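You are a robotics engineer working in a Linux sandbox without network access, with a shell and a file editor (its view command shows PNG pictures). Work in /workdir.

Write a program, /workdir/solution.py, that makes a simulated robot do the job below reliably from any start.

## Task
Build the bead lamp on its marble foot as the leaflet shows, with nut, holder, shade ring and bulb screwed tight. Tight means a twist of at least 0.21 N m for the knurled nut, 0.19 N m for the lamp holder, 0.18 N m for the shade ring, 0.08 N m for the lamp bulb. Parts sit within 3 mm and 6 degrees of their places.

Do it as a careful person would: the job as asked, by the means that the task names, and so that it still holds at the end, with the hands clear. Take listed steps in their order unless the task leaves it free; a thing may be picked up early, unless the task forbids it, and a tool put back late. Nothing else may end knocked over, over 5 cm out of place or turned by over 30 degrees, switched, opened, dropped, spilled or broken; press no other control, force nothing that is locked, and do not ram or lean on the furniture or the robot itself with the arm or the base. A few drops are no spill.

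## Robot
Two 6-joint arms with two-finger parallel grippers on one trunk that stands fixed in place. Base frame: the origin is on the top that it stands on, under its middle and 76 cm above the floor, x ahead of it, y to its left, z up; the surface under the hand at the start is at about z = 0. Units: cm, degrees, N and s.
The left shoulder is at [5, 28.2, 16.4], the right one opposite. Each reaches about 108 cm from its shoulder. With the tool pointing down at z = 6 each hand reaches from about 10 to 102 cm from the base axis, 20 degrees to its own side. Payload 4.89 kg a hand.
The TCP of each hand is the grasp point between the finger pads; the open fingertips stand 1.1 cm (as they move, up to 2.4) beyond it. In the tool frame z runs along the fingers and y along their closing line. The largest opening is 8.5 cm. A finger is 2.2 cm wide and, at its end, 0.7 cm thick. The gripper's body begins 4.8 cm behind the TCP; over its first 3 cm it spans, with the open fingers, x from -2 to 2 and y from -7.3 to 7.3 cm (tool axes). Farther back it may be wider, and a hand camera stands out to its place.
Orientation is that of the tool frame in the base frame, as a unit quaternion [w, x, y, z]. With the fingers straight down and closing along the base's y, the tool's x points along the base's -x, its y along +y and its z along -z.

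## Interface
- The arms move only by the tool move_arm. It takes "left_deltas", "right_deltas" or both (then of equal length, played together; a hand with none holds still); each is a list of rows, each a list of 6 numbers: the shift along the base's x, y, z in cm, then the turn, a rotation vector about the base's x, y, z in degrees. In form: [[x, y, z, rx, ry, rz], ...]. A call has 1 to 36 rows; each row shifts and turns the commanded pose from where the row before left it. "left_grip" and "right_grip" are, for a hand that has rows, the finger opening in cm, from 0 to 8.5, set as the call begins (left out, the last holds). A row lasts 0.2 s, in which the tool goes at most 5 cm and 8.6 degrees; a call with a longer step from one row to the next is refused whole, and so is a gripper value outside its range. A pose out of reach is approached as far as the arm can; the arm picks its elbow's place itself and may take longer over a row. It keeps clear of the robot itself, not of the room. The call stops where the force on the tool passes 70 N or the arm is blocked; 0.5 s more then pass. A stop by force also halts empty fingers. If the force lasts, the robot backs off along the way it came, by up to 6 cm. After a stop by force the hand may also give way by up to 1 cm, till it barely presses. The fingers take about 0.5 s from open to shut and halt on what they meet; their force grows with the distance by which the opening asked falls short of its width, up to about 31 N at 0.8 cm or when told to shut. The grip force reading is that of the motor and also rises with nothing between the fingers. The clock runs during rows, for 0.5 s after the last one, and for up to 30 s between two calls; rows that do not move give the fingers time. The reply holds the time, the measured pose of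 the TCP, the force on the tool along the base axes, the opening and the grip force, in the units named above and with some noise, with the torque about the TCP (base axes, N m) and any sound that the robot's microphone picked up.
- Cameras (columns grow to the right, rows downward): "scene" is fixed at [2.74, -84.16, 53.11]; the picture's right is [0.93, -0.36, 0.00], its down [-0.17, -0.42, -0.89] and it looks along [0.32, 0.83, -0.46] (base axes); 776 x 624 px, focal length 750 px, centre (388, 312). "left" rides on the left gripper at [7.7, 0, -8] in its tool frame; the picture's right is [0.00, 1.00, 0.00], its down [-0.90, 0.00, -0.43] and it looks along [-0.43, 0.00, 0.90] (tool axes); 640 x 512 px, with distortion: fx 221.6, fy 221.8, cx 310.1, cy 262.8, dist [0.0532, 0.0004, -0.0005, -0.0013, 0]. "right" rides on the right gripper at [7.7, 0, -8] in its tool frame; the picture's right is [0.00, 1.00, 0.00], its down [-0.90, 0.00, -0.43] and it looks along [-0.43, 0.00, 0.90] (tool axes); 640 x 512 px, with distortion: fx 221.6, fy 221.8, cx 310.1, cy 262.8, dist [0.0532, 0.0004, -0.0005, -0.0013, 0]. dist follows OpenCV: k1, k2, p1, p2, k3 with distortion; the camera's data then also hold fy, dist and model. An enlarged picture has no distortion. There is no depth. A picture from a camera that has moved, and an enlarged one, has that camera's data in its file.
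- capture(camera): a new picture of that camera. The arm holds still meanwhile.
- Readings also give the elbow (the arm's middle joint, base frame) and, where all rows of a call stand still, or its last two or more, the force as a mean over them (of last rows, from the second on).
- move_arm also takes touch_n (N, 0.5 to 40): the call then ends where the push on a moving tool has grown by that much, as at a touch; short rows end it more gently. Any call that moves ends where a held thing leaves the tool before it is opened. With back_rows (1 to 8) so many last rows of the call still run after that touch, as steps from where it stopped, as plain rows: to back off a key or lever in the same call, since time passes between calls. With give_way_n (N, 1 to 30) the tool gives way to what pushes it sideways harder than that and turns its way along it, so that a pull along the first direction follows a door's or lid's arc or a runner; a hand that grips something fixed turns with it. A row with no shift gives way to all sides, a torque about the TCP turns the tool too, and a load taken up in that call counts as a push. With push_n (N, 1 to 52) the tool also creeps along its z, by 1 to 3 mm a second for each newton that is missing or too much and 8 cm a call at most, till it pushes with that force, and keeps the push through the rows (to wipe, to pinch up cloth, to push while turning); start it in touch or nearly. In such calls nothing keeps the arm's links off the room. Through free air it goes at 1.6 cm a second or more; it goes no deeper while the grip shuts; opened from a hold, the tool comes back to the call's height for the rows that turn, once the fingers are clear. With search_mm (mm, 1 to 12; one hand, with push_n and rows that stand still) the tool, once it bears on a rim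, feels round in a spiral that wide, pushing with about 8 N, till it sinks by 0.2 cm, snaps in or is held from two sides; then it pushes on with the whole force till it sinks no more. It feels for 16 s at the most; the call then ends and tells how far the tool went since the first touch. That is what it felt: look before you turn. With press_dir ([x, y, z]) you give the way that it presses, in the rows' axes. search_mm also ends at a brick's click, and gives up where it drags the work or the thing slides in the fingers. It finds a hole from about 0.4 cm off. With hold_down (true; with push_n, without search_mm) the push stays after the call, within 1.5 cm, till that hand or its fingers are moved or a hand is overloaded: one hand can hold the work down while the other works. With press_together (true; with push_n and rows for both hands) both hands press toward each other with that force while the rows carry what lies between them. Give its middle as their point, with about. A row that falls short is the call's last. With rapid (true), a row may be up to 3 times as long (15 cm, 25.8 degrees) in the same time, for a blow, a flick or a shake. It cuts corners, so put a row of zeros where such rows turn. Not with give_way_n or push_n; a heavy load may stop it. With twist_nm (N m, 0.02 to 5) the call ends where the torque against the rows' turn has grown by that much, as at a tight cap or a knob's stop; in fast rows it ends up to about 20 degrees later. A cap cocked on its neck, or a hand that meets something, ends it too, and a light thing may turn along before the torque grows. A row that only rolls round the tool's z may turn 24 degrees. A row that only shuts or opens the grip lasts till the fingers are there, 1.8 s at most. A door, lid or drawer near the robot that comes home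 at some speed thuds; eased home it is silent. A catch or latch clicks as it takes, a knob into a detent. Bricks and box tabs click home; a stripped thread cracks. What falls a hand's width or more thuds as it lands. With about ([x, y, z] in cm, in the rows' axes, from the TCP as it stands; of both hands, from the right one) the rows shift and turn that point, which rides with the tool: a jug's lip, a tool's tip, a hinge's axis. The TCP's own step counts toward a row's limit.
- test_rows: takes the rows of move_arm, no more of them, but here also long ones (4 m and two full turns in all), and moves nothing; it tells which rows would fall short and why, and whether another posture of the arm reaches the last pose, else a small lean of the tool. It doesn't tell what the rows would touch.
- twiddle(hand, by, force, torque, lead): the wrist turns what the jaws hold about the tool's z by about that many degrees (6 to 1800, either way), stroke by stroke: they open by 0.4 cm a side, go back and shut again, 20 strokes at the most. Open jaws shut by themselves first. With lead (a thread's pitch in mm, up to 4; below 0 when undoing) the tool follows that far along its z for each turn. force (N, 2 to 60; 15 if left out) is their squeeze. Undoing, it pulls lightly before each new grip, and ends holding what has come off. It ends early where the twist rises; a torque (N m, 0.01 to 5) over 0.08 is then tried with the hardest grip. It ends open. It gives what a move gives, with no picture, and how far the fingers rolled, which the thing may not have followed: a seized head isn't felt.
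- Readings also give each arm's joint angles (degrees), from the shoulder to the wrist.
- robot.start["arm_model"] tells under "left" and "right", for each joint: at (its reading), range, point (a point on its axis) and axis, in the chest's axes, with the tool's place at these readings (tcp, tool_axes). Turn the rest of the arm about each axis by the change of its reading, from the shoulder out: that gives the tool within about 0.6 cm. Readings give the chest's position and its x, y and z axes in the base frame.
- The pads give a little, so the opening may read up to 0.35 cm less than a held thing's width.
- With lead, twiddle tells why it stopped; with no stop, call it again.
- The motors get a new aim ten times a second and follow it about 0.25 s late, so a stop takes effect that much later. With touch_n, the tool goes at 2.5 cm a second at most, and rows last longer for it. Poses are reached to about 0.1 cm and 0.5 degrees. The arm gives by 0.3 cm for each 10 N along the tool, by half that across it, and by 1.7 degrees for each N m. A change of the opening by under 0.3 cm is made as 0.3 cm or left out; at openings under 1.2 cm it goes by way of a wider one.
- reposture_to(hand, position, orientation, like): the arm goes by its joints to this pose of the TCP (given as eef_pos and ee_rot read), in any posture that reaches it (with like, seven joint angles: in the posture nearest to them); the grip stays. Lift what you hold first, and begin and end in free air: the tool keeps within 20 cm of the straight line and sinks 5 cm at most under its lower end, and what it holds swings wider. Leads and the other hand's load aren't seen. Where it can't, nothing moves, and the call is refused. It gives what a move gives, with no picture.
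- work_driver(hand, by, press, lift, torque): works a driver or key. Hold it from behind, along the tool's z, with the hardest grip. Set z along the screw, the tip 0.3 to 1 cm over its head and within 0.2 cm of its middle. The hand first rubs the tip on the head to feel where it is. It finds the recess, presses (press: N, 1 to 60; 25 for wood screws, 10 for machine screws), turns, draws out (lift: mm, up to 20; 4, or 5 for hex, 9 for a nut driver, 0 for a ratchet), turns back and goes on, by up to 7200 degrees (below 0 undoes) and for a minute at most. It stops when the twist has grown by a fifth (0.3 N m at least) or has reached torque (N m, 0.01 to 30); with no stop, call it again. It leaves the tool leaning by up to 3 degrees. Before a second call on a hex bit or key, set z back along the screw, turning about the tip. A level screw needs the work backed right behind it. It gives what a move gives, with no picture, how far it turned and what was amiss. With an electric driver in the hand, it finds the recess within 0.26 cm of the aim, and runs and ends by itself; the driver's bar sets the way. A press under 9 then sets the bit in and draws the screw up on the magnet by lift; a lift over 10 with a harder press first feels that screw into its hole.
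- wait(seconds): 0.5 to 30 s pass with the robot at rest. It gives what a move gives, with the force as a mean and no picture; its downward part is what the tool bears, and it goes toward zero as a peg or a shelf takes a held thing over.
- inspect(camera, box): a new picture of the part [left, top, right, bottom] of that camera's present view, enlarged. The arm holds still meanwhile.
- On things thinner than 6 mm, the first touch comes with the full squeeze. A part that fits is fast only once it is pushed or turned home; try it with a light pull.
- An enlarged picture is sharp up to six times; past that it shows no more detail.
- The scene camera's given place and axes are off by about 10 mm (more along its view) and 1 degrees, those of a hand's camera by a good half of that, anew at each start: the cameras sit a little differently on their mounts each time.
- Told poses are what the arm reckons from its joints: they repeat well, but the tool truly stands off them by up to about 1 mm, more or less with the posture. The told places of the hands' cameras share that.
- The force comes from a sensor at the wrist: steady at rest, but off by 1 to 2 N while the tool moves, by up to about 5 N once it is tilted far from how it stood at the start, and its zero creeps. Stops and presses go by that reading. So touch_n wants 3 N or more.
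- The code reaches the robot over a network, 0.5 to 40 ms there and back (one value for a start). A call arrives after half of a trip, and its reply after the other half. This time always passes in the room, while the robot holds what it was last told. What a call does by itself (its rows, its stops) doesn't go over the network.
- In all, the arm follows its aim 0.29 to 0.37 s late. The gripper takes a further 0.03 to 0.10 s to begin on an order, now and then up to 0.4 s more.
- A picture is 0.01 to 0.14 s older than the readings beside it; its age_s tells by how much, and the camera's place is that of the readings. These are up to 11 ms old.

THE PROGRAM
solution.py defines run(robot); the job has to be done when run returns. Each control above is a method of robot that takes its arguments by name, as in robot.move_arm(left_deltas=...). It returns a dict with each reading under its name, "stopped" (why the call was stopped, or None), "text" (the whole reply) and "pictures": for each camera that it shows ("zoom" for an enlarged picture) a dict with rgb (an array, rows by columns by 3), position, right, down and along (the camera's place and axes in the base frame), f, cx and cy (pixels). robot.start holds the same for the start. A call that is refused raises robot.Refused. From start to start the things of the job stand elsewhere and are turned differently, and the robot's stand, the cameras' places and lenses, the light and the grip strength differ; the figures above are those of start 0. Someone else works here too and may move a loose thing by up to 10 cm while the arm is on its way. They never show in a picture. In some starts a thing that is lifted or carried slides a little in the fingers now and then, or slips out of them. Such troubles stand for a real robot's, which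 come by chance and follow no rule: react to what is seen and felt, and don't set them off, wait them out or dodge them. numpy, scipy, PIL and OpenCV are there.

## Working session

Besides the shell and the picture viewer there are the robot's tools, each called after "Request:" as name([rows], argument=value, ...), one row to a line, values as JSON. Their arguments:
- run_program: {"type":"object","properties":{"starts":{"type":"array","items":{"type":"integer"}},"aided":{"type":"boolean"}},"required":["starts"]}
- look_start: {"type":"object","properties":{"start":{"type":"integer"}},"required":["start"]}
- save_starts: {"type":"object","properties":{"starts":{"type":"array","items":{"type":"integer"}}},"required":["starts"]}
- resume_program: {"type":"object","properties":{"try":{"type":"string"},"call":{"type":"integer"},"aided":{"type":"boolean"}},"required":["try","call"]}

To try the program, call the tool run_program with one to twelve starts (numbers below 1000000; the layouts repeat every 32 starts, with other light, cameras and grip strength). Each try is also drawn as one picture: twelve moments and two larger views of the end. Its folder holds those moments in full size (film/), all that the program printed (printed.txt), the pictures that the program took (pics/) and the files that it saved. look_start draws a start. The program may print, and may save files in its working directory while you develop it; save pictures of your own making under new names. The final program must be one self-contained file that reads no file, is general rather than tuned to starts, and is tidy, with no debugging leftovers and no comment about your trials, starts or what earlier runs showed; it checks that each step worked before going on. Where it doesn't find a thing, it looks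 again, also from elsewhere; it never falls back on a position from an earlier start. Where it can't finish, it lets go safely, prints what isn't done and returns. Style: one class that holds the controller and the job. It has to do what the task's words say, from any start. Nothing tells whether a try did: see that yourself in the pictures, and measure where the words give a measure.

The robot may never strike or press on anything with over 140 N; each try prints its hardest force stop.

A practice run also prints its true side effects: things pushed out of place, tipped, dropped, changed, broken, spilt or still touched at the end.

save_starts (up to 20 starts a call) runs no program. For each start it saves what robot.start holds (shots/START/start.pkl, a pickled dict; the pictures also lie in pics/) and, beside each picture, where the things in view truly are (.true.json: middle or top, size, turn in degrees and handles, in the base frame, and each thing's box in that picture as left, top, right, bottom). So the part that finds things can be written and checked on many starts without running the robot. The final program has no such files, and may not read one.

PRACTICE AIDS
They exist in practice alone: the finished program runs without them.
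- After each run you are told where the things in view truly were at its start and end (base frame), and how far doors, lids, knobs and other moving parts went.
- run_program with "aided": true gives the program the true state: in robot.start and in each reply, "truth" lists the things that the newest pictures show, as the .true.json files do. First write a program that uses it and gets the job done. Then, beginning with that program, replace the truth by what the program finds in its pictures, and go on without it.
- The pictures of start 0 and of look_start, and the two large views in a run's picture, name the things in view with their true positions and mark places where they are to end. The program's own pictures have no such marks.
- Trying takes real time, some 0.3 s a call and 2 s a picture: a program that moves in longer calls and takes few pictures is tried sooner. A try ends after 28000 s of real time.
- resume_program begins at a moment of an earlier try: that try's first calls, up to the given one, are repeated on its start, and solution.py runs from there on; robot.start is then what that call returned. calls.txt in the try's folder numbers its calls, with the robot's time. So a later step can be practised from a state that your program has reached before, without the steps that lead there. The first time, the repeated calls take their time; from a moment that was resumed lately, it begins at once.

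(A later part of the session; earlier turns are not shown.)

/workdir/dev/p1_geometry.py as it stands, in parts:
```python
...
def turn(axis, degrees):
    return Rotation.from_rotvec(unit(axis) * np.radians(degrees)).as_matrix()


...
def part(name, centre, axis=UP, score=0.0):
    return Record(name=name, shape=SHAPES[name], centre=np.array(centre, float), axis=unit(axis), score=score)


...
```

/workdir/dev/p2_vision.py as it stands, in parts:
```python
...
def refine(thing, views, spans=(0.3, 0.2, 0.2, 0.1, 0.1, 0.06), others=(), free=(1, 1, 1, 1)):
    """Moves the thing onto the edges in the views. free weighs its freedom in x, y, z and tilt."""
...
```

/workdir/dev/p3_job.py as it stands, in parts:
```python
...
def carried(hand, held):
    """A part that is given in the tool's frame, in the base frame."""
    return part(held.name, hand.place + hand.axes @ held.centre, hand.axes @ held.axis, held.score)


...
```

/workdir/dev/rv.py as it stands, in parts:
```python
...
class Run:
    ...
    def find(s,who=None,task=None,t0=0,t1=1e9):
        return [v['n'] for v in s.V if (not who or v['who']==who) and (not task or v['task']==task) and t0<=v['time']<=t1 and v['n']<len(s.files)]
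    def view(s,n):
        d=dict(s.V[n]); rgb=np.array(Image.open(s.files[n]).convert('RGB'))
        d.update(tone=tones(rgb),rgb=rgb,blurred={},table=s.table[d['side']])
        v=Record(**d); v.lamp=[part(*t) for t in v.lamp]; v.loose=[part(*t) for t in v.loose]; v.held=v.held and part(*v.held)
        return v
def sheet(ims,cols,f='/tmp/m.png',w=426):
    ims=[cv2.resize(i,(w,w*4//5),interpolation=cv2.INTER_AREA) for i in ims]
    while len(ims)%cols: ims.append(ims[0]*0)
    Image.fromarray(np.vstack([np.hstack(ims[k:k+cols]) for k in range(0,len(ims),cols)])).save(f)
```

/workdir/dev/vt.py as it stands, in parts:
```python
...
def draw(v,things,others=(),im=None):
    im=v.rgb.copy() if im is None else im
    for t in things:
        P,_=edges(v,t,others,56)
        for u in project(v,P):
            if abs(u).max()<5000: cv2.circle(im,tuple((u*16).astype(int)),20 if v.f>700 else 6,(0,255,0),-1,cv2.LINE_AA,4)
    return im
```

```bash
cd /workdir/dev; cat p1_geometry.py p2_vision.py
```

```text
"""Builds the bead lamp on its marble foot. Units are cm, degrees, N and N m, in the base frame."""
from itertools import product
from types import SimpleNamespace as Record

import cv2
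import numpy as np
from numpy.lib.stride_tricks import sliding_window_view
from scipy.optimize import least_squares
from scipy.spatial.transform import Rotation

X, Y, UP = np.eye(3)
BOARD = 0.8
MARBLE = 1.8


# ---------------------------------------------------------------- geometry

def unit(v):
    v = np.asarray(v, float)
    return v / (np.linalg.norm(v, axis=-1, keepdims=True) + 1e-12)


def level(azimuth):
    """The level unit vector at this azimuth."""
    return np.array([np.cos(np.radians(azimuth)), np.sin(np.radians(azimuth)), 0.0])


def turn(axis, degrees):
    return Rotation.from_rotvec(unit(axis) * np.radians(degrees)).as_matrix()


def angle(a, b):
    return float(np.degrees(np.arccos(np.clip(unit(a) @ unit(b), -1, 1))))


def swing(a, b):
    """The smallest rotation that takes direction a to direction b."""
    normal = np.cross(a, b)
    return turn(normal if np.linalg.norm(normal) > 1e-9 else np.cross(a, [0.6, 0.8, 0.0]), angle(a, b))


def downward(yaw):
    """Tool axes with the fingers straight down; at yaw 0 the camera is on the robot's side."""
    return turn(UP, yaw) @ np.diag([-1.0, 1.0, -1.0])


def apart(a, b):
    """Distance between two places, seen from above."""
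    return float(np.hypot(a[0] - b[0], a[1] - b[1]))


def at_height(place, z):
    return np.array([place[0], place[1], z], float)


# ---------------------------------------------------------------- the parts

def turned(profile, colour, grip=0.0, tips=0.15):
    """A turned part, from its half section as (radius, height) corners, counter-clockwise.

    grip is its width between the fingers, tips the height of the fingertips over its underside.
    """
    corners = np.array(profile, float)
    radius, height = corners.max(axis=0)
    corners[:, 1] -= height / 2
    sides = np.roll(corners, -1, axis=0) - corners
    normals = unit(sides[:, ::-1] * [1, -1])
    before = np.roll(normals, 1, axis=0)
    solid = np.zeros((int(height * 50) + 4, int(radius * 50) + 3), np.uint8)
    cv2.fillPoly(solid, [np.round((corners + [0, height / 2 + 0.02]) * 800).astype(np.int32)], 1, shift=4)
    return Record(corners=corners, sides=sides, normals=normals, rounded=unit(normals + before),
                  sharp=(normals * before).sum(axis=1) < 0.87, radius=radius, height=height,
                  solid=solid > 0, colour=colour, grip=grip or 2 * radius, tips=tips)


def bead(diameter, height, colour):
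    """A bead with flat ends, a rounded flank and a chamfered bore."""
    flat = diameter / 4
    arc = np.radians(np.linspace(-90, 90, 15))
    flank = np.c_[flat + flat * np.cos(arc), height / 2 * (1 + np.sin(arc))]
    bore = [(0.65, height), (0.55, height - 0.12), (0.55, 0.12), (0.65, 0)]
    return turned([*flank, *bore], colour)


def pear():
    """The bulb: a screw base, a tapering neck and a round globe."""
    arc = np.radians(np.linspace(-30, 90, 11))
    globe = np.c_[1.6 * np.cos(arc), 4.0 + 1.6 * np.sin(arc)].round(3)
    base = [(0, 0), (0.25, 0), (0.64, 0.35), (0.68, 1.65), (0.78, 1.9), (0.95, 2.45)]
    return turned(base + [*globe], 'white', tips=2.5)


SHAPES = {
    'foot': turned([(0, 0), (5.5, 0), (5.5, 1.5), (5.45, 1.66), (5.33, 1.77), (5.2, 1.8), (0.5, 1.8), (0.5, 13.0),
                    (0.4, 13.1), (0, 13.1)], 'white'),
    'rod tip': turned([(0, 0), (0.5, 0), (0.5, 2.1), (0.4, 2.2), (0, 2.2)], 'brass'),
    'collar': turned([(0.55, 0), (2.1, 0), (2.1, 0.8), (1.3, 1.02), (0.55, 1.1)], 'brass'),
    'oak bead': bead(5.6, 2.6, 'wood'),
    'spacer': turned([(0.55, 0), (1.195, 0), (1.195, 0.9), (0.64, 0.9), (0.55, 0.78)], 'steel'),
    'teal bead': bead(4.4, 2.2, 'teal'),
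    'red bead': bead(3.5, 1.7, 'red'),
    'nut': turned([(0.52, 0), (1.45, 0), (1.45, 1.0), (0.6, 1.0), (0.52, 0.9)], 'brass', tips=0.3),
    'holder': turned([(0, 0), (1.8, 0), (1.8, 1.2), (1.38, 1.2), (1.38, 3.08), (1.27, 3.2), (0.87, 3.2),
                      (0.76, 3.08), (0.76, 1.8), (0, 1.8)], 'black', grip=2.75, tips=1.75),
    'dish': turned([(1.45, 0), (4.15, 0), (4.15, 1.2), (3.92, 1.2), (3.83, 1.1), (3.83, 0.5), (3.6, 0.25),
                    (1.45, 0.25)], 'brass', grip=0.35, tips=0.5),
    'ring': turned([(1.43, 0), (2.0, 0), (2.0, 1.6), (1.52, 1.6), (1.43, 1.5)], 'white', tips=0.6),
    'bulb': pear(),
    'shade': turned([(3.45, 0), (3.76, 0), (3.76, 7.4), (3.45, 7.4)], 'white', tips=4.2),
    'lid': turned([(0, 0), (3.35, 0), (3.35, 0.6), (4.1, 0.6), (4.1, 1.05), (3.98, 1.2), (0.76, 1.2), (0.76, 2.58),
                   (0.66, 2.7), (0, 2.7)], 'wood', grip=1.56, tips=1.45),
    'bulb stand': turned([(0.8, 0), (1.25, 0), (1.25, 1.6), (0.8, 1.6)], 'board'),
}


def part(name, centre, axis=UP, score=0.0):
    return Record(name=name, shape=SHAPES[name], centre=np.array(centre, float), axis=unit(axis), score=score)


def inside(thing, points):
    """Which of the points lie in the thing's material."""
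    offset = points - thing.centre
    along = offset @ thing.axis
    radial = np.sqrt(np.maximum((offset * offset).sum(axis=-1) - along * along, 0))
    solid = thing.shape.solid
    rows = np.clip(np.round((along + thing.shape.height / 2) * 50 + 1), 0, solid.shape[0] - 1).astype(int)
    return solid[rows, np.minimum(np.round(radial * 50), solid.shape[1] - 1).astype(int)]


def depth_below(shape, axis):
    """How far the shape's lowest point lies below its centre."""
    return float((shape.corners[:, 0] * np.hypot(axis[0], axis[1]) - shape.corners[:, 1] * axis[2]).max())


def fingertip(opening):
    """How far the fingertips stand beyond the TCP."""
    return float(np.interp(opening, [0, 1.3, 2.5, 4, 5.5, 7, 8.5], [2.38, 2.43, 2.39, 2.23, 2.0, 1.61, 1.08]))


def in_fingers(hand, points):
    """Which of the points lie in the fingers of a hand, given as place, axes and opening."""
    x, y, z = np.moveaxis((points - hand.place) @ hand.axes, -1, 0)
    behind = fingertip(hand.opening) - z
    out = np.abs(y) - hand.opening / 2
    return (behind > -0.1) & (np.abs(x) < 1.25) & (out > -0.08) & (out < 0.9 + 0.4 * behind)


# ---------------------------------------------------------------- pictures

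SCALE = 8.0
# Mean and spread of log(R/G), log(B/G) and log(G), each relative to the table top.
COLOURS = {
    'brass': ((0.03, -0.80, -0.10), (0.20, 0.42, 0.90)),
    'wood': ((0.06, -0.10, -0.15), (0.09, 0.14, 0.45)),
    'steel': ((-0.12, 0.22, -0.10), (0.20, 0.28, 1.00)),
    'teal': ((-0.85, 0.37, -0.40), (0.35, 0.15, 0.60)),
    'red': ((0.72, 0.27, -0.90), (0.30, 0.18, 0.60)),
    'black': ((-0.18, 0.32, -1.15), (0.10, 0.14, 0.42)),
    'white': ((-0.16, 0.22, 0.10), (0.09, 0.13, 0.50)),
    'board': ((-0.04, 0.08, -0.40), (0.08, 0.10, 0.40)),
}


def project(view, points):
    local = (points - view.eye) @ view.axes.T
    return local[..., :2] / np.maximum(local[..., 2:], 1e-3) * view.f + view.middle


def onto_plane(view, pixels, z):
    rays = np.c_[(pixels - view.middle) / view.f, np.ones(len(pixels))] @ view.axes
    return view.eye + rays * ((z - view.eye[2]) / rays[:, 2])[:, None]


def remounted(view, error):
    """The view with the camera's mounting error (a turn and a shift in its own axes) taken out."""
    return Record(**{**vars(view), 'eye': view.eye + error[3:] @ view.axes,
                     'axes': Rotation.from_rotvec(error[:3]).as_matrix() @ view.axes})


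def framed(view, points, margin=2):
    pixels = project(view, points)
    return ((pixels > margin) & (pixels < np.array(view.tone.shape[1::-1]) - 1 - margin)).all(axis=-1)


def tones(rgb):
    return np.log(rgb.astype(np.float32) + 12)


def smoothed(view, blur):
    """The view's tones, blurred by about this many pixels."""
    grade = max(int(round(2 * np.log2(max(blur, 0.1) / 0.7))), 0)
    if grade not in view.blurred:
        view.blurred[grade] = cv2.GaussianBlur(view.tone, (0, 0), 0.7 * 2 ** (grade / 2))
    return view.blurred[grade]


def sample(view, points, blur):
    pixels = project(view, points).astype(np.float32)
    return cv2.remap(smoothed(view, blur), pixels, None, cv2.INTER_LINEAR, borderMode=cv2.BORDER_REPLICATE)


def likeness(tone, colour):
    """How well pixels, with the table's tone taken off, agree with a colour: 0 to 1."""
    red, green, blue = np.moveaxis(tone, -1, 0)
    mean, spread = COLOURS[colour]
    off = (np.stack([red - green, blue - green, green], axis=-1) - mean) / spread
    return 1 / (1 + ((off * off).sum(axis=-1) / 4) ** 2)


def unhidden(view, points, things):
    """Which points the camera sees past these things and past its own fingers."""
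    rays = unit(view.eye - points)[:, None]
    hidden = np.zeros(len(points), bool)
    for thing in things:
        top = thing.centre[2] + depth_below(thing.shape, -thing.axis)
        length = np.maximum(top - points[:, 2:], 0) / np.maximum(rays[:, :, 2], 0.2)
        steps = np.linspace(0.2, 1, 10 + int(4 * thing.shape.height)) ** 2 * length + 0.05
        hidden |= inside(thing, points[:, None] + rays * steps[..., None]).any(axis=1)
    if len(points) and np.linalg.norm(points[0] - view.hand.place) < 16:
        hidden |= in_fingers(view.hand, points[:, None] + rays * np.arange(0.1, 14, 0.35)[:, None]).any(axis=1)
    return ~hidden


def edges(view, thing, others=(), count=40):
    """Points on the thing's visible creases and outline, and for each the direction across that edge."""
    shape = thing.shape
    frame = swing(UP, thing.axis)
    eye = (view.eye - thing.centre) @ frame
    reach, bearing = np.hypot(eye[0], eye[1]), np.arctan2(eye[1], eye[0])
    (r, z), (nr, nz) = shape.corners.T, shape.normals.T

    round_about = (np.arange(count) + 0.5) * 2 * np.pi / count
    facing = nr[:, None] * (reach * np.cos(round_about) - r[:, None]) + (nz * (eye[2] - z))[:, None] > 0
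    on_edge = (facing != np.roll(facing, 1, axis=0)) | (shape.sharp[:, None] & facing)
    corner, step = np.nonzero(on_edge & (r[:, None] > 0))
    section, normal, phase = shape.corners[corner], shape.rounded[corner], round_about[step]
    crease = shape.sharp[corner]

    grazing = (r * nr - nz * (eye[2] - z)) / np.where(np.abs(nr) > 0.05, nr * reach + 1e-9, 1e-9)
    lengths = np.linalg.norm(shape.sides, axis=1)
    for side in np.nonzero((np.abs(grazing) < 1) & (lengths > 0.25) & (r > 0))[0]:
        n = int(min(lengths[side] / 0.25, count / 3))
        line = shape.corners[side] + np.outer((np.arange(n) + 0.5) / n, shape.sides[side])
        section = np.r_[section, line, line]
        normal = np.r_[normal, np.tile(shape.normals[side], (2 * n, 1))]
        phase = np.r_[phase, np.repeat([1, -1], n) * np.arccos(grazing[side])]
        crease = np.r_[crease, np.zeros(2 * n, bool)]

    outward = np.c_[np.cos(phase + bearing), np.sin(phase + bearing), 0 * phase] @ frame.T
    points = thing.centre + outward * section[:, :1] + thing.axis * section[:, 1:]
    normal = outward * normal[:, :1] + thing.axis * normal[:, 1:]
    rays = unit(points - view.eye)
    across = np.where(crease[:, None], np.cross(np.cross(thing.axis, outward), rays), normal)
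    across = unit(across - rays * (across * rays).sum(axis=1, keepdims=True))
    seen = unhidden(view, points + 0.05 * normal, [thing, *others])
    return points[seen], across[seen]


def surface(thing, spacing=0.3):
    """Points spread evenly just over the thing's surface."""
    shape = thing.shape
    rings = []
    for corner, side, normal in zip(shape.corners, shape.sides, shape.normals):
        n = int(np.linalg.norm(side) / spacing + 0.7)
        for share in (np.arange(n) + 0.5) / max(n, 1):
            r, z = corner + share * side + 0.04 * normal
            phase = np.linspace(0, 2 * np.pi, max(int(2 * np.pi * r / spacing), 0), endpoint=False)
            rings.append(np.c_[r * np.cos(phase), r * np.sin(phase), np.full(len(phase), z)])
    return thing.centre + np.concatenate(rings) @ swing(UP, thing.axis).T


def contrast(view, points, across, span):
    """Edge strength (0 to 1) along each point's cross direction, and the offsets where it was read."""
    pixel = np.linalg.norm(points.mean(axis=0) - view.eye) / view.f
    step = max(span / 10, 0.6 * pixel)
    n = max(int(span / step + 0.5), 2)
    offsets = np.arange(-n - 1, n + 2) * step
    line = points[:, None] + across[:, None] * offsets[:, None]
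    along = (np.cross(across, unit(points - view.eye)) * step)[:, None]
    left, mid, right = (sample(view, line + k * along, 0.8 * step / pixel) for k in (-1, 0, 1))
    tone = (left + mid + right) / 3
    rise = np.linalg.norm(tone[:, 2:] - tone[:, :-2], axis=-1)
    slant = np.linalg.norm(left - right, axis=-1)[:, 1:-1]
    rise = np.maximum(rise - slant, 0)
    return rise / (rise + 0.1), offsets[1:-1]


def refine(thing, views, spans=(0.3, 0.2, 0.2, 0.1, 0.1, 0.06), others=(), free=(1, 1, 1, 1)):
    """Moves the thing onto the edges in the views. free weighs its freedom in x, y, z and tilt."""
    thing = part(thing.name, thing.centre, thing.axis)
    for span in spans:
        sideways = swing(UP, thing.axis)[:, :2]
        rows, gaps, weights = [], [], []
        for view in views:
            points, across = edges(view, thing, others, 56)
            keep = framed(view, points)
            if keep.sum() < 10:
                continue
            points, across = points[keep], across[keep]
            strength, offsets = contrast(view, points, across, span)
            low, mid, high = strength[:, :-2], strength[:, 1:-1], strength[:, 2:]
            peaks = mid * ((mid >= low) & (mid > high)) * np.exp(-(offsets[1:-1] / offsets[-1]) ** 2)
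            best = np.arange(len(points)), peaks.argmax(axis=1)
            bend = np.minimum((low - 2 * mid + high)[best], -1e-6)
            shift = np.clip((low - high)[best] / (2 * bend), -0.5, 0.5)
            gaps.append(offsets[1:-1][best[1]] + shift * (offsets[1] - offsets[0]))
            rows.append(np.c_[across, np.cross(points - thing.centre, across) @ sideways])
            weights.append(peaks[best] ** 2)
        if not rows:
            break
        freedom = np.array([*free, free[3]], float)
        rows, gaps, weights = np.concatenate(rows) * freedom, np.concatenate(gaps), np.concatenate(weights)
        change = np.zeros(5)
        for tolerance in (span, span / 2, span / 3, span / 4):
            weighted = rows.T * weights / (1 + ((gaps - rows @ change) / tolerance) ** 2) ** 2
            change = np.linalg.solve(weighted @ rows + 0.05 * np.eye(5), weighted @ gaps)
        change *= freedom
        thing.centre = thing.centre + change[:3]
        thing.axis = Rotation.from_rotvec(sideways @ change[3:]).apply(thing.axis)
    thing.score = agreement(thing, views, others)
    return thing


def agreement(thing, views, others=()):
    """How well the views show this thing at this pose, by its edges and its colour: 0 to 1."""
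    found, shades, wanted = [], [], 0
    skin = surface(thing, thing.shape.radius / 5)
    for view in views:
        points, across = edges(view, thing, others)
        keep = framed(view, points)
        wanted = max(wanted, len(points))
        if keep.sum() < 10:
            continue
        strength, offsets = contrast(view, points[keep], across[keep], 0.15)
        near = np.abs(offsets) <= max(0.05, offsets[1] - offsets[0]) * 1.01
        radial = np.linalg.norm(np.cross(points[keep] - thing.centre, thing.axis), axis=1)
        found.append(np.c_[strength[:, near].max(axis=1) - 0.5 * strength.min(axis=1), radial])
        seen = skin[unhidden(view, skin, [thing, *others]) & framed(view, skin)]
        if len(seen):
            shades.append(likeness(sample(view, seen[None], 1)[0] - view.table, thing.shape.colour))
    if not shades:
        return 0.0
    support, radial = np.concatenate(found).T
    outer = radial > 0.6 * thing.shape.radius
    support = min(support[group].mean() for group in (outer, ~outer) if group.mean() > 0.15)
    colour = min(0.1 + 1.4 * np.concatenate(shades).mean(), 1)
    return float(support * colour * min(len(radial) / (0.8 * wanted), 1))


def overhead(view, low, high, z):
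    """The part of the view between two corners on the plane z, as seen straight down, with its edge maps."""
    height = view.eye[2] - z
    top = Record(eye=view.eye, axes=np.array([Y, X, -UP]), f=height * SCALE, hand=view.hand, z=z, source=view,
                 middle=(view.eye[1::-1] - np.array(low[1::-1])) * SCALE)
    grid = np.stack(np.meshgrid(np.arange(low[0], high[0], 1 / SCALE), np.arange(low[1], high[1], 1 / SCALE), [z],
                                indexing='ij'), axis=-1)[:, :, 0]
    top.tone = sample(view, grid, 0.5 * view.f / top.f) - view.table
    top.valid = framed(view, grid, 3)
    gx, gy = (cv2.Sobel(top.tone, cv2.CV_32F, k, 1 - k) / 4 for k in (1, 0))
    top.maps = []
    for phase in np.arange(8) * np.pi / 8:
        rise = np.linalg.norm(gx * np.cos(phase) + gy * np.sin(phase), axis=-1)
        slant = np.linalg.norm(gy * np.cos(phase) - gx * np.sin(phase), axis=-1)
        rise = np.maximum(rise - slant, 0) * top.valid
        top.maps.append(cv2.dilate((255 * rise / (rise + 0.15)).astype(np.uint8), np.ones((2, 2), np.uint8)))
    top.maps = np.array(top.maps)
    return top


def slide(top, thing, reach, others=()):
    """Slides the thing's edges over the overhead view, up to reach each way; gives it at its best place."""
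    points, across = edges(top, thing, others, 24)
    half = int(reach * SCALE)
    column, row = (np.ceil(project(top, points)).astype(int) - half).T
    size = 2 * half + 1
    keep = (row >= 0) & (column >= 0) & (row + size <= top.maps.shape[1]) & (column + size <= top.maps.shape[2])
    if keep.sum() < 8:
        return thing
    bins = np.round(np.arctan2(across @ X, across @ Y) * 8 / np.pi).astype(int) % 8
    windows = sliding_window_view(top.maps, (size, size), axis=(1, 2))
    votes = windows[bins[keep], row[keep], column[keep]].sum(axis=0, dtype=np.int32)
    best = np.unravel_index(votes.argmax(), votes.shape)
    shift = (np.array(best) - half) / SCALE * (top.eye[2] - thing.centre[2]) / (top.eye[2] - top.z)
    return part(thing.name, thing.centre + [*shift, 0], thing.axis, votes.max() / 255 / len(points))


def resting_poses(name, place):
    """The ways in which a part may rest about a place: flat, or leaning on the edge of a board."""
    shape = SHAPES[name]
    if name in ('foot', 'bulb stand'):
        return [part(name, at_height(place, shape.height / 2 + (0 if name == 'foot' else BOARD)))]
    tilt, count = (77, 18) if name == 'bulb' else (10, 6) if shape.radius > 3 else (24, 8)
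    leans = [(0, 0)] + [(tilt, 360 * k / count) for k in range(count)]
    if shape.radius < 1.8 and name != 'bulb':
        leans += [(40, 36 * k) for k in range(10)]
    axes = [turn(level(azimuth), tilt) @ UP for tilt, azimuth in leans]
    return [part(name, at_height(place, depth_below(shape, axis) + (BOARD if k == 0 or name == 'bulb' else 0.1)), axis)
            for k, axis in enumerate(axes)]


def plausible(thing):
    """Whether a part at this pose rests on the table or on a board."""
    return -0.5 < thing.centre[2] - depth_below(thing.shape, thing.axis) < BOARD + 0.6


def candidates(name, tops, others=(), count=6):
    """The likeliest poses of a part in these overhead views, best first."""
    shape, rough = SHAPES[name], []
    for top in tops:
        width = int(1.4 * shape.radius * SCALE)
        fill = cv2.blur(likeness(top.tone, shape.colour).astype(np.float32) * top.valid, (width, width))
        busy = cv2.blur(top.maps.max(axis=0), (2 * width, 2 * width))
        promising = (fill > 0.15) & (busy > 20)
        tile = int(6 * SCALE)
        for row in range(0, fill.shape[0], tile):
            for column in range(0, fill.shape[1], tile):
                if promising[row:row + tile, column:column + tile].any():
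                    place = onto_plane(top, np.array([[column, row]]) + tile / 2, shape.height / 2 + BOARD)[0]
                    poses = resting_poses(name, place)
                    tried = [slide(top, pose, 3.2) for pose in poses]
                    rough += sorted(tried, key=lambda t: -t.score)[:2]
    views = [top.source for top in tops]
    found, starts = [], []
    for thing in sorted(rough, key=lambda t: -t.score):
        if sum(apart(thing.centre, start) < 1 for start in starts) < 3 and len(starts) < 4 * count:
            starts.append(thing.centre)
            found.append(refine(thing, views, (0.35, 0.25, 0.2, 0.15), others, (1, 1, 0.3, 0.5)))
    distinct = []
    for thing in sorted(filter(plausible, found), key=lambda t: -t.score):
        if all(apart(thing.centre, other.centre) > shape.radius for other in distinct):
            distinct.append(thing)
    return distinct[:count]


def closest_fit(guess, views, others=()):
    """The resting pose near a guess that close views agree with best; flat wins where it does about as well."""
    if guess.name == 'bulb' and guess.axis[2] > 0.9:
        others = [*others, part('bulb stand', at_height(guess.centre, BOARD + 0.8))]
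    size = guess.shape.radius + guess.shape.height / 2 + 4
    top = overhead(views[-1], guess.centre - size, guess.centre + size, guess.centre[2])
    rough = [slide(top, pose, 2) for pose in resting_poses(guess.name, guess.centre)]
    starts = [guess, rough[0], *sorted(rough[1:], key=lambda t: -t.score)[:3]]
    fits = [refine(start, views, (0.4, 0.3, 0.2, 0.2, 0.1, 0.1, 0.06), others) for start in starts]
    best = max(fits, key=lambda t: t.score * plausible(t))
    if angle(best.axis, UP) < (15 if guess.name == 'bulb' else 6 if best.shape.radius > 3 else 10):
        floor = BOARD if best.centre[2] - best.shape.height / 2 > BOARD / 2 else 0
        flat = part(best.name, at_height(best.centre, floor + best.shape.height / 2))
        flat = refine(flat, views, (0.15, 0.1, 0.06), others, (1, 1, 0, 0))
        if flat.score > 0.8 * best.score or angle(best.axis, UP) < 4:
            return part(flat.name, flat.centre, UP, max(flat.score, best.score))
    return best


def mounting_error(views, foot):
    """The camera's mounting error that makes the veins of the marble agree between views, and what is left."""
    sift = cv2.SIFT_create(contrastThreshold=0.01, enable_precise_upscale=True)
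    ticks = np.arange(-7, 7, 0.04)
    grid = np.stack(np.meshgrid(foot[0] + ticks, foot[1] + ticks, [MARBLE], indexing='ij'), axis=-1)[:, :, 0]
    disc = (np.linalg.norm(grid[..., :2] - foot[:2], axis=-1) < 5.5).astype(np.uint8)
    features = []
    for view in views:
        grey = np.exp(sample(view, grid, 0.7).mean(axis=-1)) - 12
        keys, descriptors = sift.detectAndCompute(grey.clip(0, 255).astype(np.uint8), disc)
        if len(keys) > 10:
            spots = grid[0, 0] + 0.04 * np.array([(key.pt[1], key.pt[0], 0) for key in keys])
            features.append((view, spots, descriptors))
    pairs = []
    for i, (first, spots_a, descriptors_a) in enumerate(features):
        for second, spots_b, descriptors_b in features[:i]:
            matches = cv2.BFMatcher().knnMatch(descriptors_a, descriptors_b, k=2)
            good = np.array([(a.queryIdx, a.trainIdx) for a, b in matches if a.distance < 0.7 * b.distance])
            if len(good) > 5:
                a, b = spots_a[good[:, 0]], spots_b[good[:, 1]]
                alike = np.linalg.norm(a - b - np.median(a - b, axis=0), axis=1) < 0.5
                if alike.any():
                    pairs.append((first, project(first, a[alike]), second, project(second, b[alike])))
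    if len(pairs) < 8:
        return np.zeros(6), np.inf

    def mismatch(error):
        return np.concatenate([onto_plane(remounted(first, error), a, MARBLE)
                               - onto_plane(remounted(second, error), b, MARBLE)
                               for first, a, second, b in pairs])[:, :2].ravel()

    fit = least_squares(mismatch, np.zeros(6), loss='soft_l1', f_scale=0.02, x_scale=[0.01] * 3 + [0.5] * 3)
    return fit.x, float(np.median(np.abs(fit.fun)))
```

```bash
cd /workdir/dev; cat hook.py; cat bulbtest.py; cat mk.sh; cat ../l.sh; cat rv.py
```

```text
# ---- development hook
import time as _time, pickle as _pickle, functools as _ft, sys as _sys, traceback as _tb
np.set_printoptions(precision=2, suppress=True, linewidth=200)
_NAME={'lamp collar':'collar','lamp spacer':'spacer','knurled nut':'nut','lamp holder':'holder','shade dish':'dish','shade ring':'ring','lamp bulb':'bulb','opal shade':'shade','shade lid':'lid','lamp foot':'foot','oak bead':'oak bead','teal bead':'teal bead','red bead':'red bead'}
_T0=_time.time(); import re as _re; _S={'texts':{''},'truth':[], 'views':[], 'depth':0}
def _fmt(v):
    if isinstance(v,Record):
        if hasattr(v,'centre'): return f'<{v.name} {v.centre} t{min(angle(v.axis,UP),angle(v.axis,-UP)):.1f} s{v.score:.2f}>'
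        if hasattr(v,'place'): return f'<{v.place} yaw{np.degrees(np.arctan2(-v.axes[0,1],v.axes[1,1])):.0f} lean{angle(v.axes[:,2],-UP):.0f}>'
        if hasattr(v,'seat'): return v.name
        return '<v>'
    if isinstance(v,(list,tuple)): return '['+', '.join(map(_fmt,v))+']'
    if isinstance(v,float): return f'{v:.2f}'
    return str(v)
def _truth(name,c):
    if name=='rod tip': name='foot'
    T=[t for t in _S['truth'] if _NAME.get(t['name'])==name]
    if not T: return ''
    t=min(T,key=lambda t:apart(t['centre'],c)); return f" TRUE d{c-np.array(t['centre'])} t{t['tilt']}"
def _log(self,*a): print(f"[{self.reading['time_s']:.0f}|{_time.time()-_T0:.0f}]",*a,flush=True)
def _wrap(name,extra=None):
    f=getattr(LampBuilder,name)
    def g(self,*a,**k):
        r=f(self,*a,**k); _log(self,name,_fmt(a[:2] if name in('examine','close_on') else a[:1]),'->',_fmt(r),extra(self,a,r) if extra else ''); return r
    setattr(LampBuilder,name,g)
_act=LampBuilder.act
def _act2(self,control,**k):
    r=_act(self,control,**k)
    h=k.get('hand') or ('left' if 'left_deltas' in k else 'right' if 'right_deltas' in k else self.hand); R=self.reading
    ex=' '.join(l for l in R['text'].split('\n') if not l.startswith(('left','right','chest','time_s','truth','head'))).strip()
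    key=_re.sub(r'[-\d.]+','',ex)
    if r or control=='twiddle' or 'push_n' in k or key not in _S['texts'] or _re.search('sound|hear|thud|crack',ex):
        _S['texts'].add(key)
        _log(self,'  act',control,h,R[h+'_eef_pos'],'F',R[h+'_ft_force'],'Mz',R[h+'_moment'][2],'o',R[h+'_opening'],ex.replace('the force on the tool changed by as much as was asked','touch')[:250])
    return r
LampBuilder.act=_act2
def _zoom(self,box):
    r=self.robot.inspect(camera=self.hand,box=[float(v) for v in box]); _S['truth']=r.get('truth') or []
    v=self.view_of(r['pictures']['zoom']); c=_sys._getframe(1); who=c.f_code.co_name
    if who=='look': who=c.f_back.f_code.co_name
    d={k:x for k,x in vars(v).items() if k not in('tone','blurred')}
    slim=lambda t:t and (t.name,t.centre.copy(),t.axis.copy())
    d.update(who=who,time=self.reading['time_s'],truth=_S['truth'],held=slim(self.held),lamp=[slim(t) for t in self.lamp],loose=[slim(t) for t in self.loose],task=self.to_do[0].name if self.to_do else None,side=self.hand,n=len(_S['views']))
    _S['views'].append(d); _pickle.dump(_S['views'],open('views.pkl','wb'))
    return v
LampBuilder.zoom=_zoom
_wrap('calibrate',lambda s,a,r:f'{s.hand} {s.mount_error[s.hand]*[57,57,57,1,1,1]}')
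_wrap('survey',lambda s,a,r:' '.join(f'{t.name}({t.centre[0]:.0f},{t.centre[1]:.0f} t{angle(t.axis,UP):.0f} s{t.score:.2f})' for t in s.loose))
_wrap('find_lamp',lambda s,a,r:_fmt(s.lamp[0]))
_wrap('examine',lambda s,a,r:_truth(r[0].name,r[0].centre) if r[0] else '')
_wrap('close_on',lambda s,a,r:f'{s.hand} o{s.measured().opening} {_fmt(s.held)}')
_wrap('sight_guide',lambda s,a,r:f'{s.lamp[0].centre[:2]}'+_truth(s.lamp[-1].name,s.lamp[-1].centre))
_wrap('spot'); _wrap('set_down'); _wrap('start_thread',lambda s,a,r:f'{s.underside():.2f}'); _wrap('slip_on',lambda s,a,r:f'{s.underside():.2f}'); _wrap('hand_over'); _wrap('sight_load',lambda s,a,r:_truth(r.name,carried(s.measured(),r).centre)); _wrap('lifting_force')
_wrap('in_place',lambda s,a,r:_fmt(_S['fit'])+_truth(a[0].name,_S['fit'].centre))
_refine=refine
def refine(*a,**k):
    _S['fit']=_refine(*a,**k); return _S['fit']
_tw=LampBuilder.twist
def _tw2(self):
    r=_tw(self); print(f'{r:.2f}',end=' '); return r
LampBuilder.twist=_tw2
_run=run
def run(robot):
    try: _run(robot)
    except Exception: _tb.print_exc(file=_sys.stdout)
    print('cpu',_time.process_time(),' '*1500)

# dev: no beads; holder, dish, ring, bulb, shade, lid straight on the rod, with an over-tightening probe on some starts
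_init=LampBuilder.__init__
def _init2(self,robot):
    _init(self,robot); self.to_do=LEAFLET[7:]
LampBuilder.__init__=_init2
LEAFLET[:]=LEAFLET[7:]+LEAFLET[:7]
def _init2(self,robot):
    _init(self,robot); self.to_do=LEAFLET[:6]
LampBuilder.__init__=_init2
cd /workdir/dev
if [ "$1" = final ]; then cat p1_geometry.py p2_vision.py p3_job.py > ../solution.py; else cat p1_geometry.py p2_vision.py p3_job.py hook.py $1 > ../solution.py; fi
python -m pyflakes ../solution.py 2>/dev/null; python -c "import ast;ast.parse(open('/workdir/solution.py').read())"
# usage: l.sh rundir [from-regex] [width]
f=/workdir/runs/$1/printed.txt
awk -v p="${2:-.}" '$0~p{s=1} s' $f | grep -v -e '] spot ' -e '^ \[' | sed 's/; the commanded pose now.*//; s/  */ /g; s/ lean0//g; s/the twist at the wrist rose to the torque asked for/TORQUE/; s/ (right hand)//' | cut -c1-${3:-200}
from vt import *
import glob
from PIL import Image
exec(open('/workdir/dev/p3_job.py').read())
class Run:
    def __init__(s,name):
        s.d='/workdir/runs/'+name; s.V=pickle.load(open(s.d+'/views.pkl','rb'))
        s.files=sorted(glob.glob(s.d+'/pics/*_zoom.png'),key=lambda f:int(os.path.basename(f).split('_')[0]))
        s.table={}
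        for h in SIDE:
            n=[v['n'] for v in s.V if v['who']=='overview' and v['side']==h][:3]
            if n: s.table[h]=np.median(np.concatenate([tones(np.array(Image.open(s.files[k]).convert('RGB')))[::8,::8].reshape(-1,3) for k in n]),axis=0)
    def find(s,who=None,task=None,t0=0,t1=1e9):
        return [v['n'] for v in s.V if (not who or v['who']==who) and (not task or v['task']==task) and t0<=v['time']<=t1 and v['n']<len(s.files)]
    def view(s,n):
        d=dict(s.V[n]); rgb=np.array(Image.open(s.files[n]).convert('RGB'))
        d.update(tone=tones(rgb),rgb=rgb,blurred={},table=s.table[d['side']])
        v=Record(**d); v.lamp=[part(*t) for t in v.lamp]; v.loose=[part(*t) for t in v.loose]; v.held=v.held and part(*v.held)
        return v
def sheet(ims,cols,f='/tmp/m.png',w=426):
    ims=[cv2.resize(i,(w,w*4//5),interpolation=cv2.INTER_AREA) for i in ims]
    while len(ims)%cols: ims.append(ims[0]*0)
    Image.fromarray(np.vstack([np.hstack(ims[k:k+cols]) for k in range(0,len(ims),cols)])).save(f)
```

```bash
cd /workdir; for s in 35 46 60 62; do echo "== $s"; bash l.sh 024_start$s 'bulb: done' 210 | head -22; done
```

```text
== 35
bulb: done
[1595|4549] examine [<shade [ 43.31 -44.51 4.46] t11.5 s0.69>, <[ 43.37 -44.92 6.47] yaw-75>] -> [<shade [ 43.31 -44.47 4.42] t11.7 s0.71>, <v>] TRUE d[ 0.01 -0.07 0.02] t11
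[1603|4566] close_on [<shade [ 43.31 -44.47 4.42] t11.7 s0.71>, <[ 43.37 -44.89 6.43] yaw-75>] -> True right o7.48 <shade [0.46 0. 2.08] t11.8 s0.71>
[1622|4598] set_down [] -> None 
[1626|4606] examine [<shade [36.85 4.81 3.7 ] t0.0 s1.00>, <[36.85 4.81 5.63] yaw-0>] -> [<shade [35.59 4.95 3.7 ] t0.0 s0.56>, <v>] TRUE d[-0.01 0.05 0. ] t0
[1635|4619] close_on [<shade [35.59 4.95 3.7 ] t0.0 s0.56>, <[35.59 4.95 5.63] yaw-0>] -> True right o7.48 <shade [0.04 0. 1.99] t0.1 s0.56>
[1641|4632] sight_load [] -> <shade [-0.03 0.01 1.99] t0.1 s0.61> TRUE d[ 0.08 -0.03 -0.06] t0
[1641|4634] sight_guide [shade] -> True [33.89 -9.26] TRUE d[-0.01 -0.06 0. ] t0
[1647|4649] act move_arm right [33.91, -9.26, 20.35] F [0.3, -0.1, -1.2] Mz 0.0 o 7.48 stopped in row 11: touch
[1647|4650] sight_load [] -> <shade [0.14 0.07 1.87] t6.4 s0.71> TRUE d[-0.03 0.02 0.08] t6
Setback: the shade has caught on the rim
Setback: there is no clear way for the hand
Setback: there is no clear way for the hand
Setback: there is no clear way for the hand
Setback: there is no clear way for the hand
Setback: there is no clear way for the hand
Stopped: there is no clear way for the hand. Not done: shade, lid.
While withdrawing: there is no clear way for the hand
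While withdrawing: there is no clear way for the hand
cpu 70.439543409 
== 46
bulb: done
[1550|4163] examine [<shade [ 33.68 -43.92 4.54] t0.5 s0.61>, <[ 33.7 -43.93 6.47] yaw-0>] -> [<shade [ 33.82 -43.87 4.5 ] t0.0 s0.65>, <v>] TRUE d[-0.08 0.03 0. ] t0
[1561|4177] close_on [<shade [ 33.82 -43.87 4.5 ] t0.0 s0.65>, <[ 33.82 -43.87 6.43] yaw-0>] -> True right o7.43 <shade [0.03 0. 1.99] t0.4 s0.65>
[1566|4186] sight_load [] -> <shade [-0.06 0.05 1.99] t0.4 s0.52> TRUE d[ 0.02 -0.01 0.01] t0
[1566|4188] sight_guide [shade] -> True [ 31.14 -12.4 ] TRUE d[0.04 0. 0. ] t0
[1573|4205] act move_arm right [31.11, -12.44, 20.2] F [1.1, 0.3, 0.7] Mz 0.01 o 7.35 stopped in row 12: touch
[1575|4211] act move_arm right [31.11, -12.43, 20.18] F [0.5, 0.5, 0.7] Mz -0.02 o 7.35 stopped in row 6: touch
[1575|4212] sight_load [] -> <shade [0.32 0.08 1.79] t14.6 s0.69> TRUE d[-0. 0.03 -0.02] t14
Setback: the shade has caught on the rim
[1593|4246] set_down [] -> None 
[1597|4253] examine [<shade [34.17 1.64 3.7 ] t0.0 s1.00>, <[34.17 1.64 5.63] yaw-0>] -> [<shade [34.39 1.78 3.7 ] t0.0 s0.41>, <v>] TRUE d[-0.01 0.08 0. ] t0
[1606|4264] close_on [<shade [34.39 1.78 3.7 ] t0.0 s0.41>, <[34.39 1.78 5.63] yaw-0>] -> True right o7.35 <shade [0.06 0. 2.02] t0.4 s0.41>
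[1612|4276] sight_load [] -> <shade [0.04 0.07 2.02] t0.4 s0.50> TRUE d[0.06 0.05 0.01] t0
[1612|4277] sight_guide [shade] -> True [ 31.13 -12.34] TRUE d[0.03 0.06 0. ] t0
[1619|4293] act move_arm right [31.19, -12.41, 20.32] F [1.1, 0.2, 0.7] Mz 0.0 o 7.35 stopped in row 11: touch
[1619|4294] sight_load [] -> <shade [0.12 0.04 1.84] t7.3 s0.58> TRUE d[-0.02 0.02 0.08] t7
Setback: the shade has caught on the rim
Setback: there is no clear way for the hand
Setback: there is no clear way for the hand
Setback: there is no clear way for the hand
Setback: there is no clear way for the hand
Stopped: there is no clear way for the hand. Not done: shade, lid.
== 60
bulb: done
[1802|5642] examine [<shade [ 47.24 -32.27 4.24] t8.8 s0.67>, <[ 47.4 -32.55 6.24] yaw-60>] -> [<shade [ 47.24 -32.26 4.28] t8.9 s0.72>, <v>] TRUE d[0.04 0.04 0.08] t9
[1810|5652] close_on [<shade [ 47.24 -32.26 4.28] t8.9 s0.72>, <[ 47.4 -32.54 6.28] yaw-60>] -> True right o7.49 <shade [0.34 0. 1.96] t8.9 s0.72>
[1823|5671] act move_arm right [36.83, 15.9, 6.21] F [-0.2, 0.7, 3.0] Mz 0.06 o 7.49 stopped in row 12: touch
[1829|5678] set_down [] -> None 
[1833|5685] examine [<shade [36.49 15.9 3.7 ] t0.0 s1.00>, <[36.49 15.9 5.63] yaw-0>] -> [<shade [36.47 16. 3.7 ] t0.0 s0.59>, <v>] TRUE d[ 0.07 -0. 0. ] t0
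[1841|5695] close_on [<shade [36.47 16. 3.7 ] t0.0 s0.59>, <[36.47 16. 5.63] yaw-0>] -> True right o7.49 <shade [0.06 0. 1.88] t0.3 s0.59>
[1847|5705] sight_load [] -> <shade [ 0. -0.01 1.88] t0.3 s0.65> TRUE d[0.06 0.01 0.04] t0
[1847|5707] sight_guide [shade] -> True [33.45 1.82] TRUE d[0.05 0.02 0. ] t0
[1854|5721] act move_arm right [33.46, 1.82, 20.21] F [0.9, 0.6, 3.1] Mz 0.05 o 7.49 stopped in row 13: touch
[1854|5722] sight_load [] -> <shade [ 0.18 -0. 1.78] t9.8 s0.73> TRUE d[-0.01 0.01 0.03] t9
Setback: the shade has caught on the rim
Setback: there is no clear way for the hand
Setback: there is no clear way for the hand
Setback: there is no clear way for the hand
Setback: there is no clear way for the hand
Setback: there is no clear way for the hand
Stopped: there is no clear way for the hand. Not done: shade, lid.
While withdrawing: there is no clear way for the hand
While withdrawing: there is no clear way for the hand
cpu 68.627462818 
== 62
bulb: done
[1413|4054] examine [<shade [ 22.35 -11.41 4.19] t9.5 s0.48>, <[ 22.06 -11.21 6.2 ] yaw-30>] -> [<shade [ 22.12 -11.58 4.1 ] t8.3 s0.63>, <v>] TRUE d[-0.08 0.02 -0.1 ] t8
[1422|4066] close_on [<shade [ 22.12 -11.58 4.1 ] t8.3 s0.63>, <[ 21.85 -11.44 6.1 ] yaw-30>] -> True right o7.36 <shade [-0.29 0. 1.97] t8.3 s0.63>
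[1439|4091] set_down [] -> None 
[1444|4098] examine [<shade [37.54 11.86 3.7 ] t0.0 s1.00>, <[37.54 11.86 5.63] yaw-0>] -> [<shade [37.9 11.77 3.7 ] t0.0 s0.56>, <v>] TRUE d[-0.1 -0.03 0. ] t0
[1454|4110] close_on [<shade [37.9 11.77 3.7 ] t0.0 s0.56>, <[37.9 11.77 5.63] yaw-0>] -> True right o7.36 <shade [-0.01 0. 1.91] t0.4 s0.56>
[1460|4121] sight_load [] -> <shade [0.06 0.01 1.91] t0.4 s0.58> TRUE d[-0.1 0. 0.03] t0
[1460|4123] sight_guide [shade] -> True [34.57 -2.25] TRUE d[-0.13 -0.15 0. ] t0
[1466|4139] act move_arm right [34.63, -2.22, 20.2] F [0.7, 0.2, 0.9] Mz 0.03 o 7.36 stopped in row 11: touch
[1466|4141] sight_load [] -> <shade [ 0.24 -0.01 1.94] t14.1 s0.61> TRUE d[-0.11 -0.04 -0.14] t15
Setback: the shade has caught on the rim
Setback: there is no clear way for the hand
Setback: there is no clear way for the hand
Setback: there is no clear way for the hand
Setback: there is no clear way for the hand
Setback: there is no clear way for the hand
Stopped: there is no clear way for the hand. Not done: shade, lid.
While withdrawing: there is no clear way for the hand
While withdrawing: there is no clear way for the hand
cpu 66.251070882 
```

```bash
cd /workdir; ls runs | tr '\n' ' '; for s in 021_start37 021_start48 024_start51; do echo "== $s"; bash l.sh $s 'bulb: done' 210 | head -36; done
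```

```text
002_start1 004_start4 005_start5 006_start5 007_start5 008_start5 009_start5 010_start4 011_start5 012_start5 013_start5 014_start5 015_start5 016_start32 016_start33 016_start34 016_start35 016_start36 016_start38 017_start5 018_start5 019_start37 019_start5 020_start33 021_start33 021_start37 021_start42 021_start48 022_start34 022_start39 023_start40 023_start46 024_start35 024_start40 024_start44 024_start46 024_start51 024_start57 024_start60 024_start62 == 021_start37
bulb: done
[1231|3443] examine [<shade [ 35.26 -33.97 4.52] t0.2 s0.70>, <[ 35.25 -33.98 6.45] yaw-0>] -> [<shade [ 35.22 -33.95 4.5 ] t0.0 s0.73>, <v>] TRUE d[0.02 0.05 0. ] t0
[1242|3455] close_on [<shade [ 35.22 -33.95 4.5 ] t0.0 s0.73>, <[ 35.22 -33.95 6.43] yaw-0>] -> True right o7.36 <shade [0.04 0. 1.87] t0.3 s0.73>
[1248|3464] check_hold [] -> True <shade [0.13 0.04 2.15] t0.4 s0.62> TRUE d[-0. 0.08 0.11] t1
[1248|3465] sight_guide [shade] -> True [32.46 0.19] TRUE d[ 0.26 -0.01 0.5 ] t0
[1253|3475] lifting_force [] -> 1.20 
[1255|3479] act move_arm right [32.55, 0.19, 20.82] F [-0.3, 0.9, 1.7] Mz 0.04 o 7.36 stopped in row 8: touch
[1260|3488] check_hold [] -> False <shade [0.13 0.04 2.15] t0.4 s0.62> TRUE d[0.13 0.14 0.32] t13
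Setback: the shade and the lamp could not be lined up
[1267|3497] check_hold [] -> False <shade [0.13 0.04 2.15] t0.4 s0.62> TRUE d[0.16 0.13 0.27] t14
[1274|3507] act move_arm right [35.63, 14.19, 6.91] F [-0.2, 0.3, 1.9] Mz 0.05 o 7.36 stopped in row 10: touch
[1278|3510] set_down [] -> None 
[1282|3516] examine [<shade [35.5 14.22 3.7 ] t0.0 s0.00>, <[35.5 14.22 5.63] yaw-0>] -> [<shade [35.45 14.16 3.7 ] t0.0 s0.57>, <v>] TRUE d[-0.05 0.06 0. ] t0
[1292|3525] close_on [<shade [35.45 14.16 3.7 ] t0.0 s0.57>, <[35.45 14.16 5.63] yaw-0>] -> True right o7.36 <shade [-0.03 0. 1.89] t0.2 s0.57>
[1296|3531] check_hold [] -> True <shade [-0.02 0.05 1.89] t0.2 s0.60> TRUE d[0.04 0.12 0.02] t0
[1296|3531] sight_guide [shade] -> True [32.65 0.52] TRUE d[0.05 0.12 0.5 ] t0
[1301|3536] lifting_force [] -> 0.20 
[1304|3539] enter [shade, [[-1. 0. 0.]
[1310|3545] in_place [shade] -> True TRUE d[0.01 0.09 0.05] t0
shade: done
[1315|3551] examine [<lid [ 36.05 -18.95 2.26] t1.5 s0.60>, <[ 36.07 -18.95 4.8 ] yaw-0>] -> [<lid [ 35.97 -18.93 2.15] t0.0 s0.57>, <v>] TRUE d[ 0.07 0.07 -0.05] t0
[1326|3561] act move_arm right [36.0, -18.98, 7.69] F [0.1, 0.0, 0.0] Mz 0.0 o 0.0 stopped in row 5: the held thing left the tool
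[1330|3563] close_on [<lid [ 35.97 -18.93 2.15] t0.0 s0.57>, <[ 35.97 -18.93 4.67] yaw-0>] -> False right o3.2 None
[1338|3578] survey [lid] -> None lid(36,-19 t1 s0.60)
[1351|3590] examine [<lid [ 36.05 -19. 2.24] t1.3 s0.60>, <[ 36.07 -18.99 4.78] yaw-0>] -> [<lid [ 35.94 -18.96 2.15] t0.0 s0.58>, <v>] TRUE d[ 0.04 0.04 -0.05] t0
[1361|3598] close_on [<lid [ 35.94 -18.96 2.15] t0.0 s0.58>, <[ 35.94 -18.96 4.67] yaw-0>] -> True right o1.61 <lid [-0.04 0. 2.54] t0.0 s0.58>
[1366|3604] check_hold [] -> True <lid [-0.05 0.06 2.54] t0.0 s0.59> TRUE d[ 0. 0.13 -0.04] t0
[1366|3605] sight_guide [lid] -> True [32.74 0.52] TRUE d[0.04 0.12 0.05] t0
[1371|3610] lifting_force [] -> 0.80 
[1375|3615] act move_arm right [32.67, 0.49, 24.47] F [-0.2, -0.5, 1.8] Mz 0.03 o 1.61 stopped in row 14: touch
[1375|3615] enter [lid, [[-1. 0. 0.]
[1380|3621] in_place [lid] -> True TRUE d[-0.1 0.14 0.2 ] t0
lid: done
cpu 110.962380024 
== 021_start48
bulb: done
[1303|3735] examine [<shade [ 33.78 -39.83 4.18] t8.7 s0.75>, <[ 33.8 -40.15 6.18] yaw-90>] -> [<shade [ 33.79 -39.79 4.21] t8.8 s0.75>, <v>] TRUE d[-0.01 0.11 0.01] t9
[1314|3744] close_on [<shade [ 33.79 -39.79 4.21] t8.8 s0.75>, <[ 33.81 -40.11 6.21] yaw-90>] -> True right o7.34 <shade [0.29 0. 2. ] t9.0 s0.75>
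[1328|3758] set_down [] -> None 
[1333|3763] examine [<shade [33.37 11.58 3.7 ] t0.0 s0.00>, <[33.37 11.58 5.63] yaw-0>] -> [<shade [32.73 11.61 3.7 ] t0.0 s0.55>, <v>] TRUE d[-0.07 0.01 0. ] t0
[1344|3772] close_on [<shade [32.73 11.61 3.7 ] t0.0 s0.55>, <[32.73 11.61 5.63] yaw-0>] -> True right o7.45 <shade [0.01 0. 1.95] t0.3 s0.55>
[1348|3777] check_hold [] -> True <shade [-0.03 0.02 1.95] t0.3 s0.68> TRUE d[-0.03 0.04 -0.06] t0
[1348|3778] sight_guide [shade] -> True [30.43 -2.8 ] TRUE d[-0.07 0.1 0.5 ] t0
[1353|3782] lifting_force [] -> 0.80 
[1357|3785] enter [shade, [[-1. 0. 0.]
[1362|3790] in_place [shade] -> True TRUE d[-0.1 -0.04 0.05] t0
shade: done
[1368|3797] examine [<lid [ 33.11 -22.18 2.21] t2.1 s0.65>, <[ 33.14 -22.19 4.75] yaw-15>] -> [<lid [ 33.08 -22.22 2.15] t0.0 s0.60>, <v>] TRUE d[-0.02 -0.02 -0.05] t0
[1378|3804] close_on [<lid [ 33.08 -22.22 2.15] t0.0 s0.60>, <[ 33.08 -22.22 4.67] yaw-15>] -> True right o1.55 <lid [0.05 0. 2.54] t0.1 s0.60>
[1382|3809] check_hold [] -> True <lid [0.04 0.01 2.54] t0.1 s0.62> TRUE d[ 0.01 0.04 -0.03] t0
[1382|3810] sight_guide [lid] -> True [30.41 -2.71] TRUE d[-0.09 -0.01 0.05] t0
[1387|3814] lifting_force [] -> 0.30 
[1390|3819] act move_arm right [30.46, -2.71, 24.45] F [0.0, -1.8, 1.8] Mz 0.02 o 1.55 stopped in row 14: touch
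[1390|3819] enter [lid, [[-1. 0. 0.]
[1396|3825] in_place [lid] -> True TRUE d[-0.27 0.05 0.2 ] t0
lid: done
cpu 105.381970569 
== 024_start51
bulb: done
[2797|10211] examine [<shade [ 40.94 -30.02 4.39] t0.2 s0.66>, <[ 40.95 -30.02 6.32] yaw-0>] -> [<shade [ 40.93 -30. 4.5 ] t0.0 s0.72>, <v>] TRUE d[-0.07 0. 0. ] t0
[2806|10226] close_on [<shade [ 40.93 -30. 4.5 ] t0.0 s0.72>, <[ 40.93 -30. 6.43] yaw-0>] -> True right o7.4 <shade [0.04 0. 2.01] t0.3 s0.72>
[2812|10238] sight_load [] -> <shade [ 0.15 -0. 2.01] t0.3 s0.24> TRUE d[-0.09 0.04 2.58] t0
[2812|10239] sight_guide [shade] -> True [31.95 -0.69] TRUE d[-0.05 0.01 0. ] t0
[2816|10252] act move_arm right [32.11, -0.75, 21.15] F [0.0, 0.4, -0.2] Mz 0.04 o 6.96 stopped in row 3: the held thing left the tool; the commanded pose is now the measured one
Setback: stopped in row 3: the held thing left the tool; the commanded pose is now the measured one
[2827|10272] in_place [shade] -> False <shade [32.85 -0.39 17.54] t0.7 s0.09> TRUE d[-8.45 3.71 13.74] t90
[2835|10290] survey [shade] -> None lid(41,-20 t2 s0.54) shade(40,40 t12 s0.42)
[2845|10306] examine [<shade [39.72 40.2 4.37] t11.6 s0.42>, <[39.68 40.62 6.39] yaw-90>] -> [None, <v>] 
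The shade is not where it was.
Setback: the shade is not to be seen
Setback: the shade is not to be seen
Setback: the shade is not to be seen
Setback: the shade is not to be seen
Setback: the shade is not to be seen
Stopped: the shade is not to be seen. Not done: shade, lid.
cpu 195.050761685 
```

```bash
cd /workdir/dev; cat > /tmp/a.py <<'E'
from rv import *
np.set_printoptions(precision=2,suppress=True)
ims=[]
for name in ['024_start35','024_start46','024_start60','024_start62','024_start51']:
    R=Run(name)
    for n in R.find('sight_load','shade'):
        v=R.view(n); e=carried(v.hand,v.held)
        starts=[part('shade',e.centre,turn(Y,t)@e.axis) for t in (0,10,-10,5,-5)]
        f=max((refine(s,[v],others=v.lamp) for s in starts),key=lambda t:t.score)
        T={t['name']:t for t in v.truth}
        print(name,n,v.hand.place,f.centre,f.axis,round(f.score,2),[(k,T[k]['centre'],T[k]['tilt']) for k in ('opal shade','shade dish','lamp bulb') if k in T])
        ims.append(draw(v,[f]))
sheet(ims,4)
print(T.get('opal shade'))
E
PYTHONPATH=. python /tmp/a.py; ls ../runs/024_start60 ../runs/024_start60/film
```

```text
../runs/024_start60:
calls.txt
film
film.png
pics
printed.txt
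solution.py
views.pkl

../runs/024_start60/film:
00_0s.png
01_41s.png
02_120s.png
03_167s.png
04_240s.png
05_371s.png
06_619s.png
07_947s.png
08_1106s.png
09_1292s.png
10_1637s.png
11_1869s.pngTraceback (most recent call last):
  File "/tmp/a.py", line 1, in <module>
    from rv import *
  File "/workdir/dev/rv.py", line 1, in <module>
    from vt import *
  File "/workdir/dev/vt.py", line 2, in <module>
    from dat import *
  File "/workdir/dev/dat.py", line 1, in <module>
    import pickle,glob,cv2,numpy as np
ModuleNotFoundError: No module named 'cv2'
```

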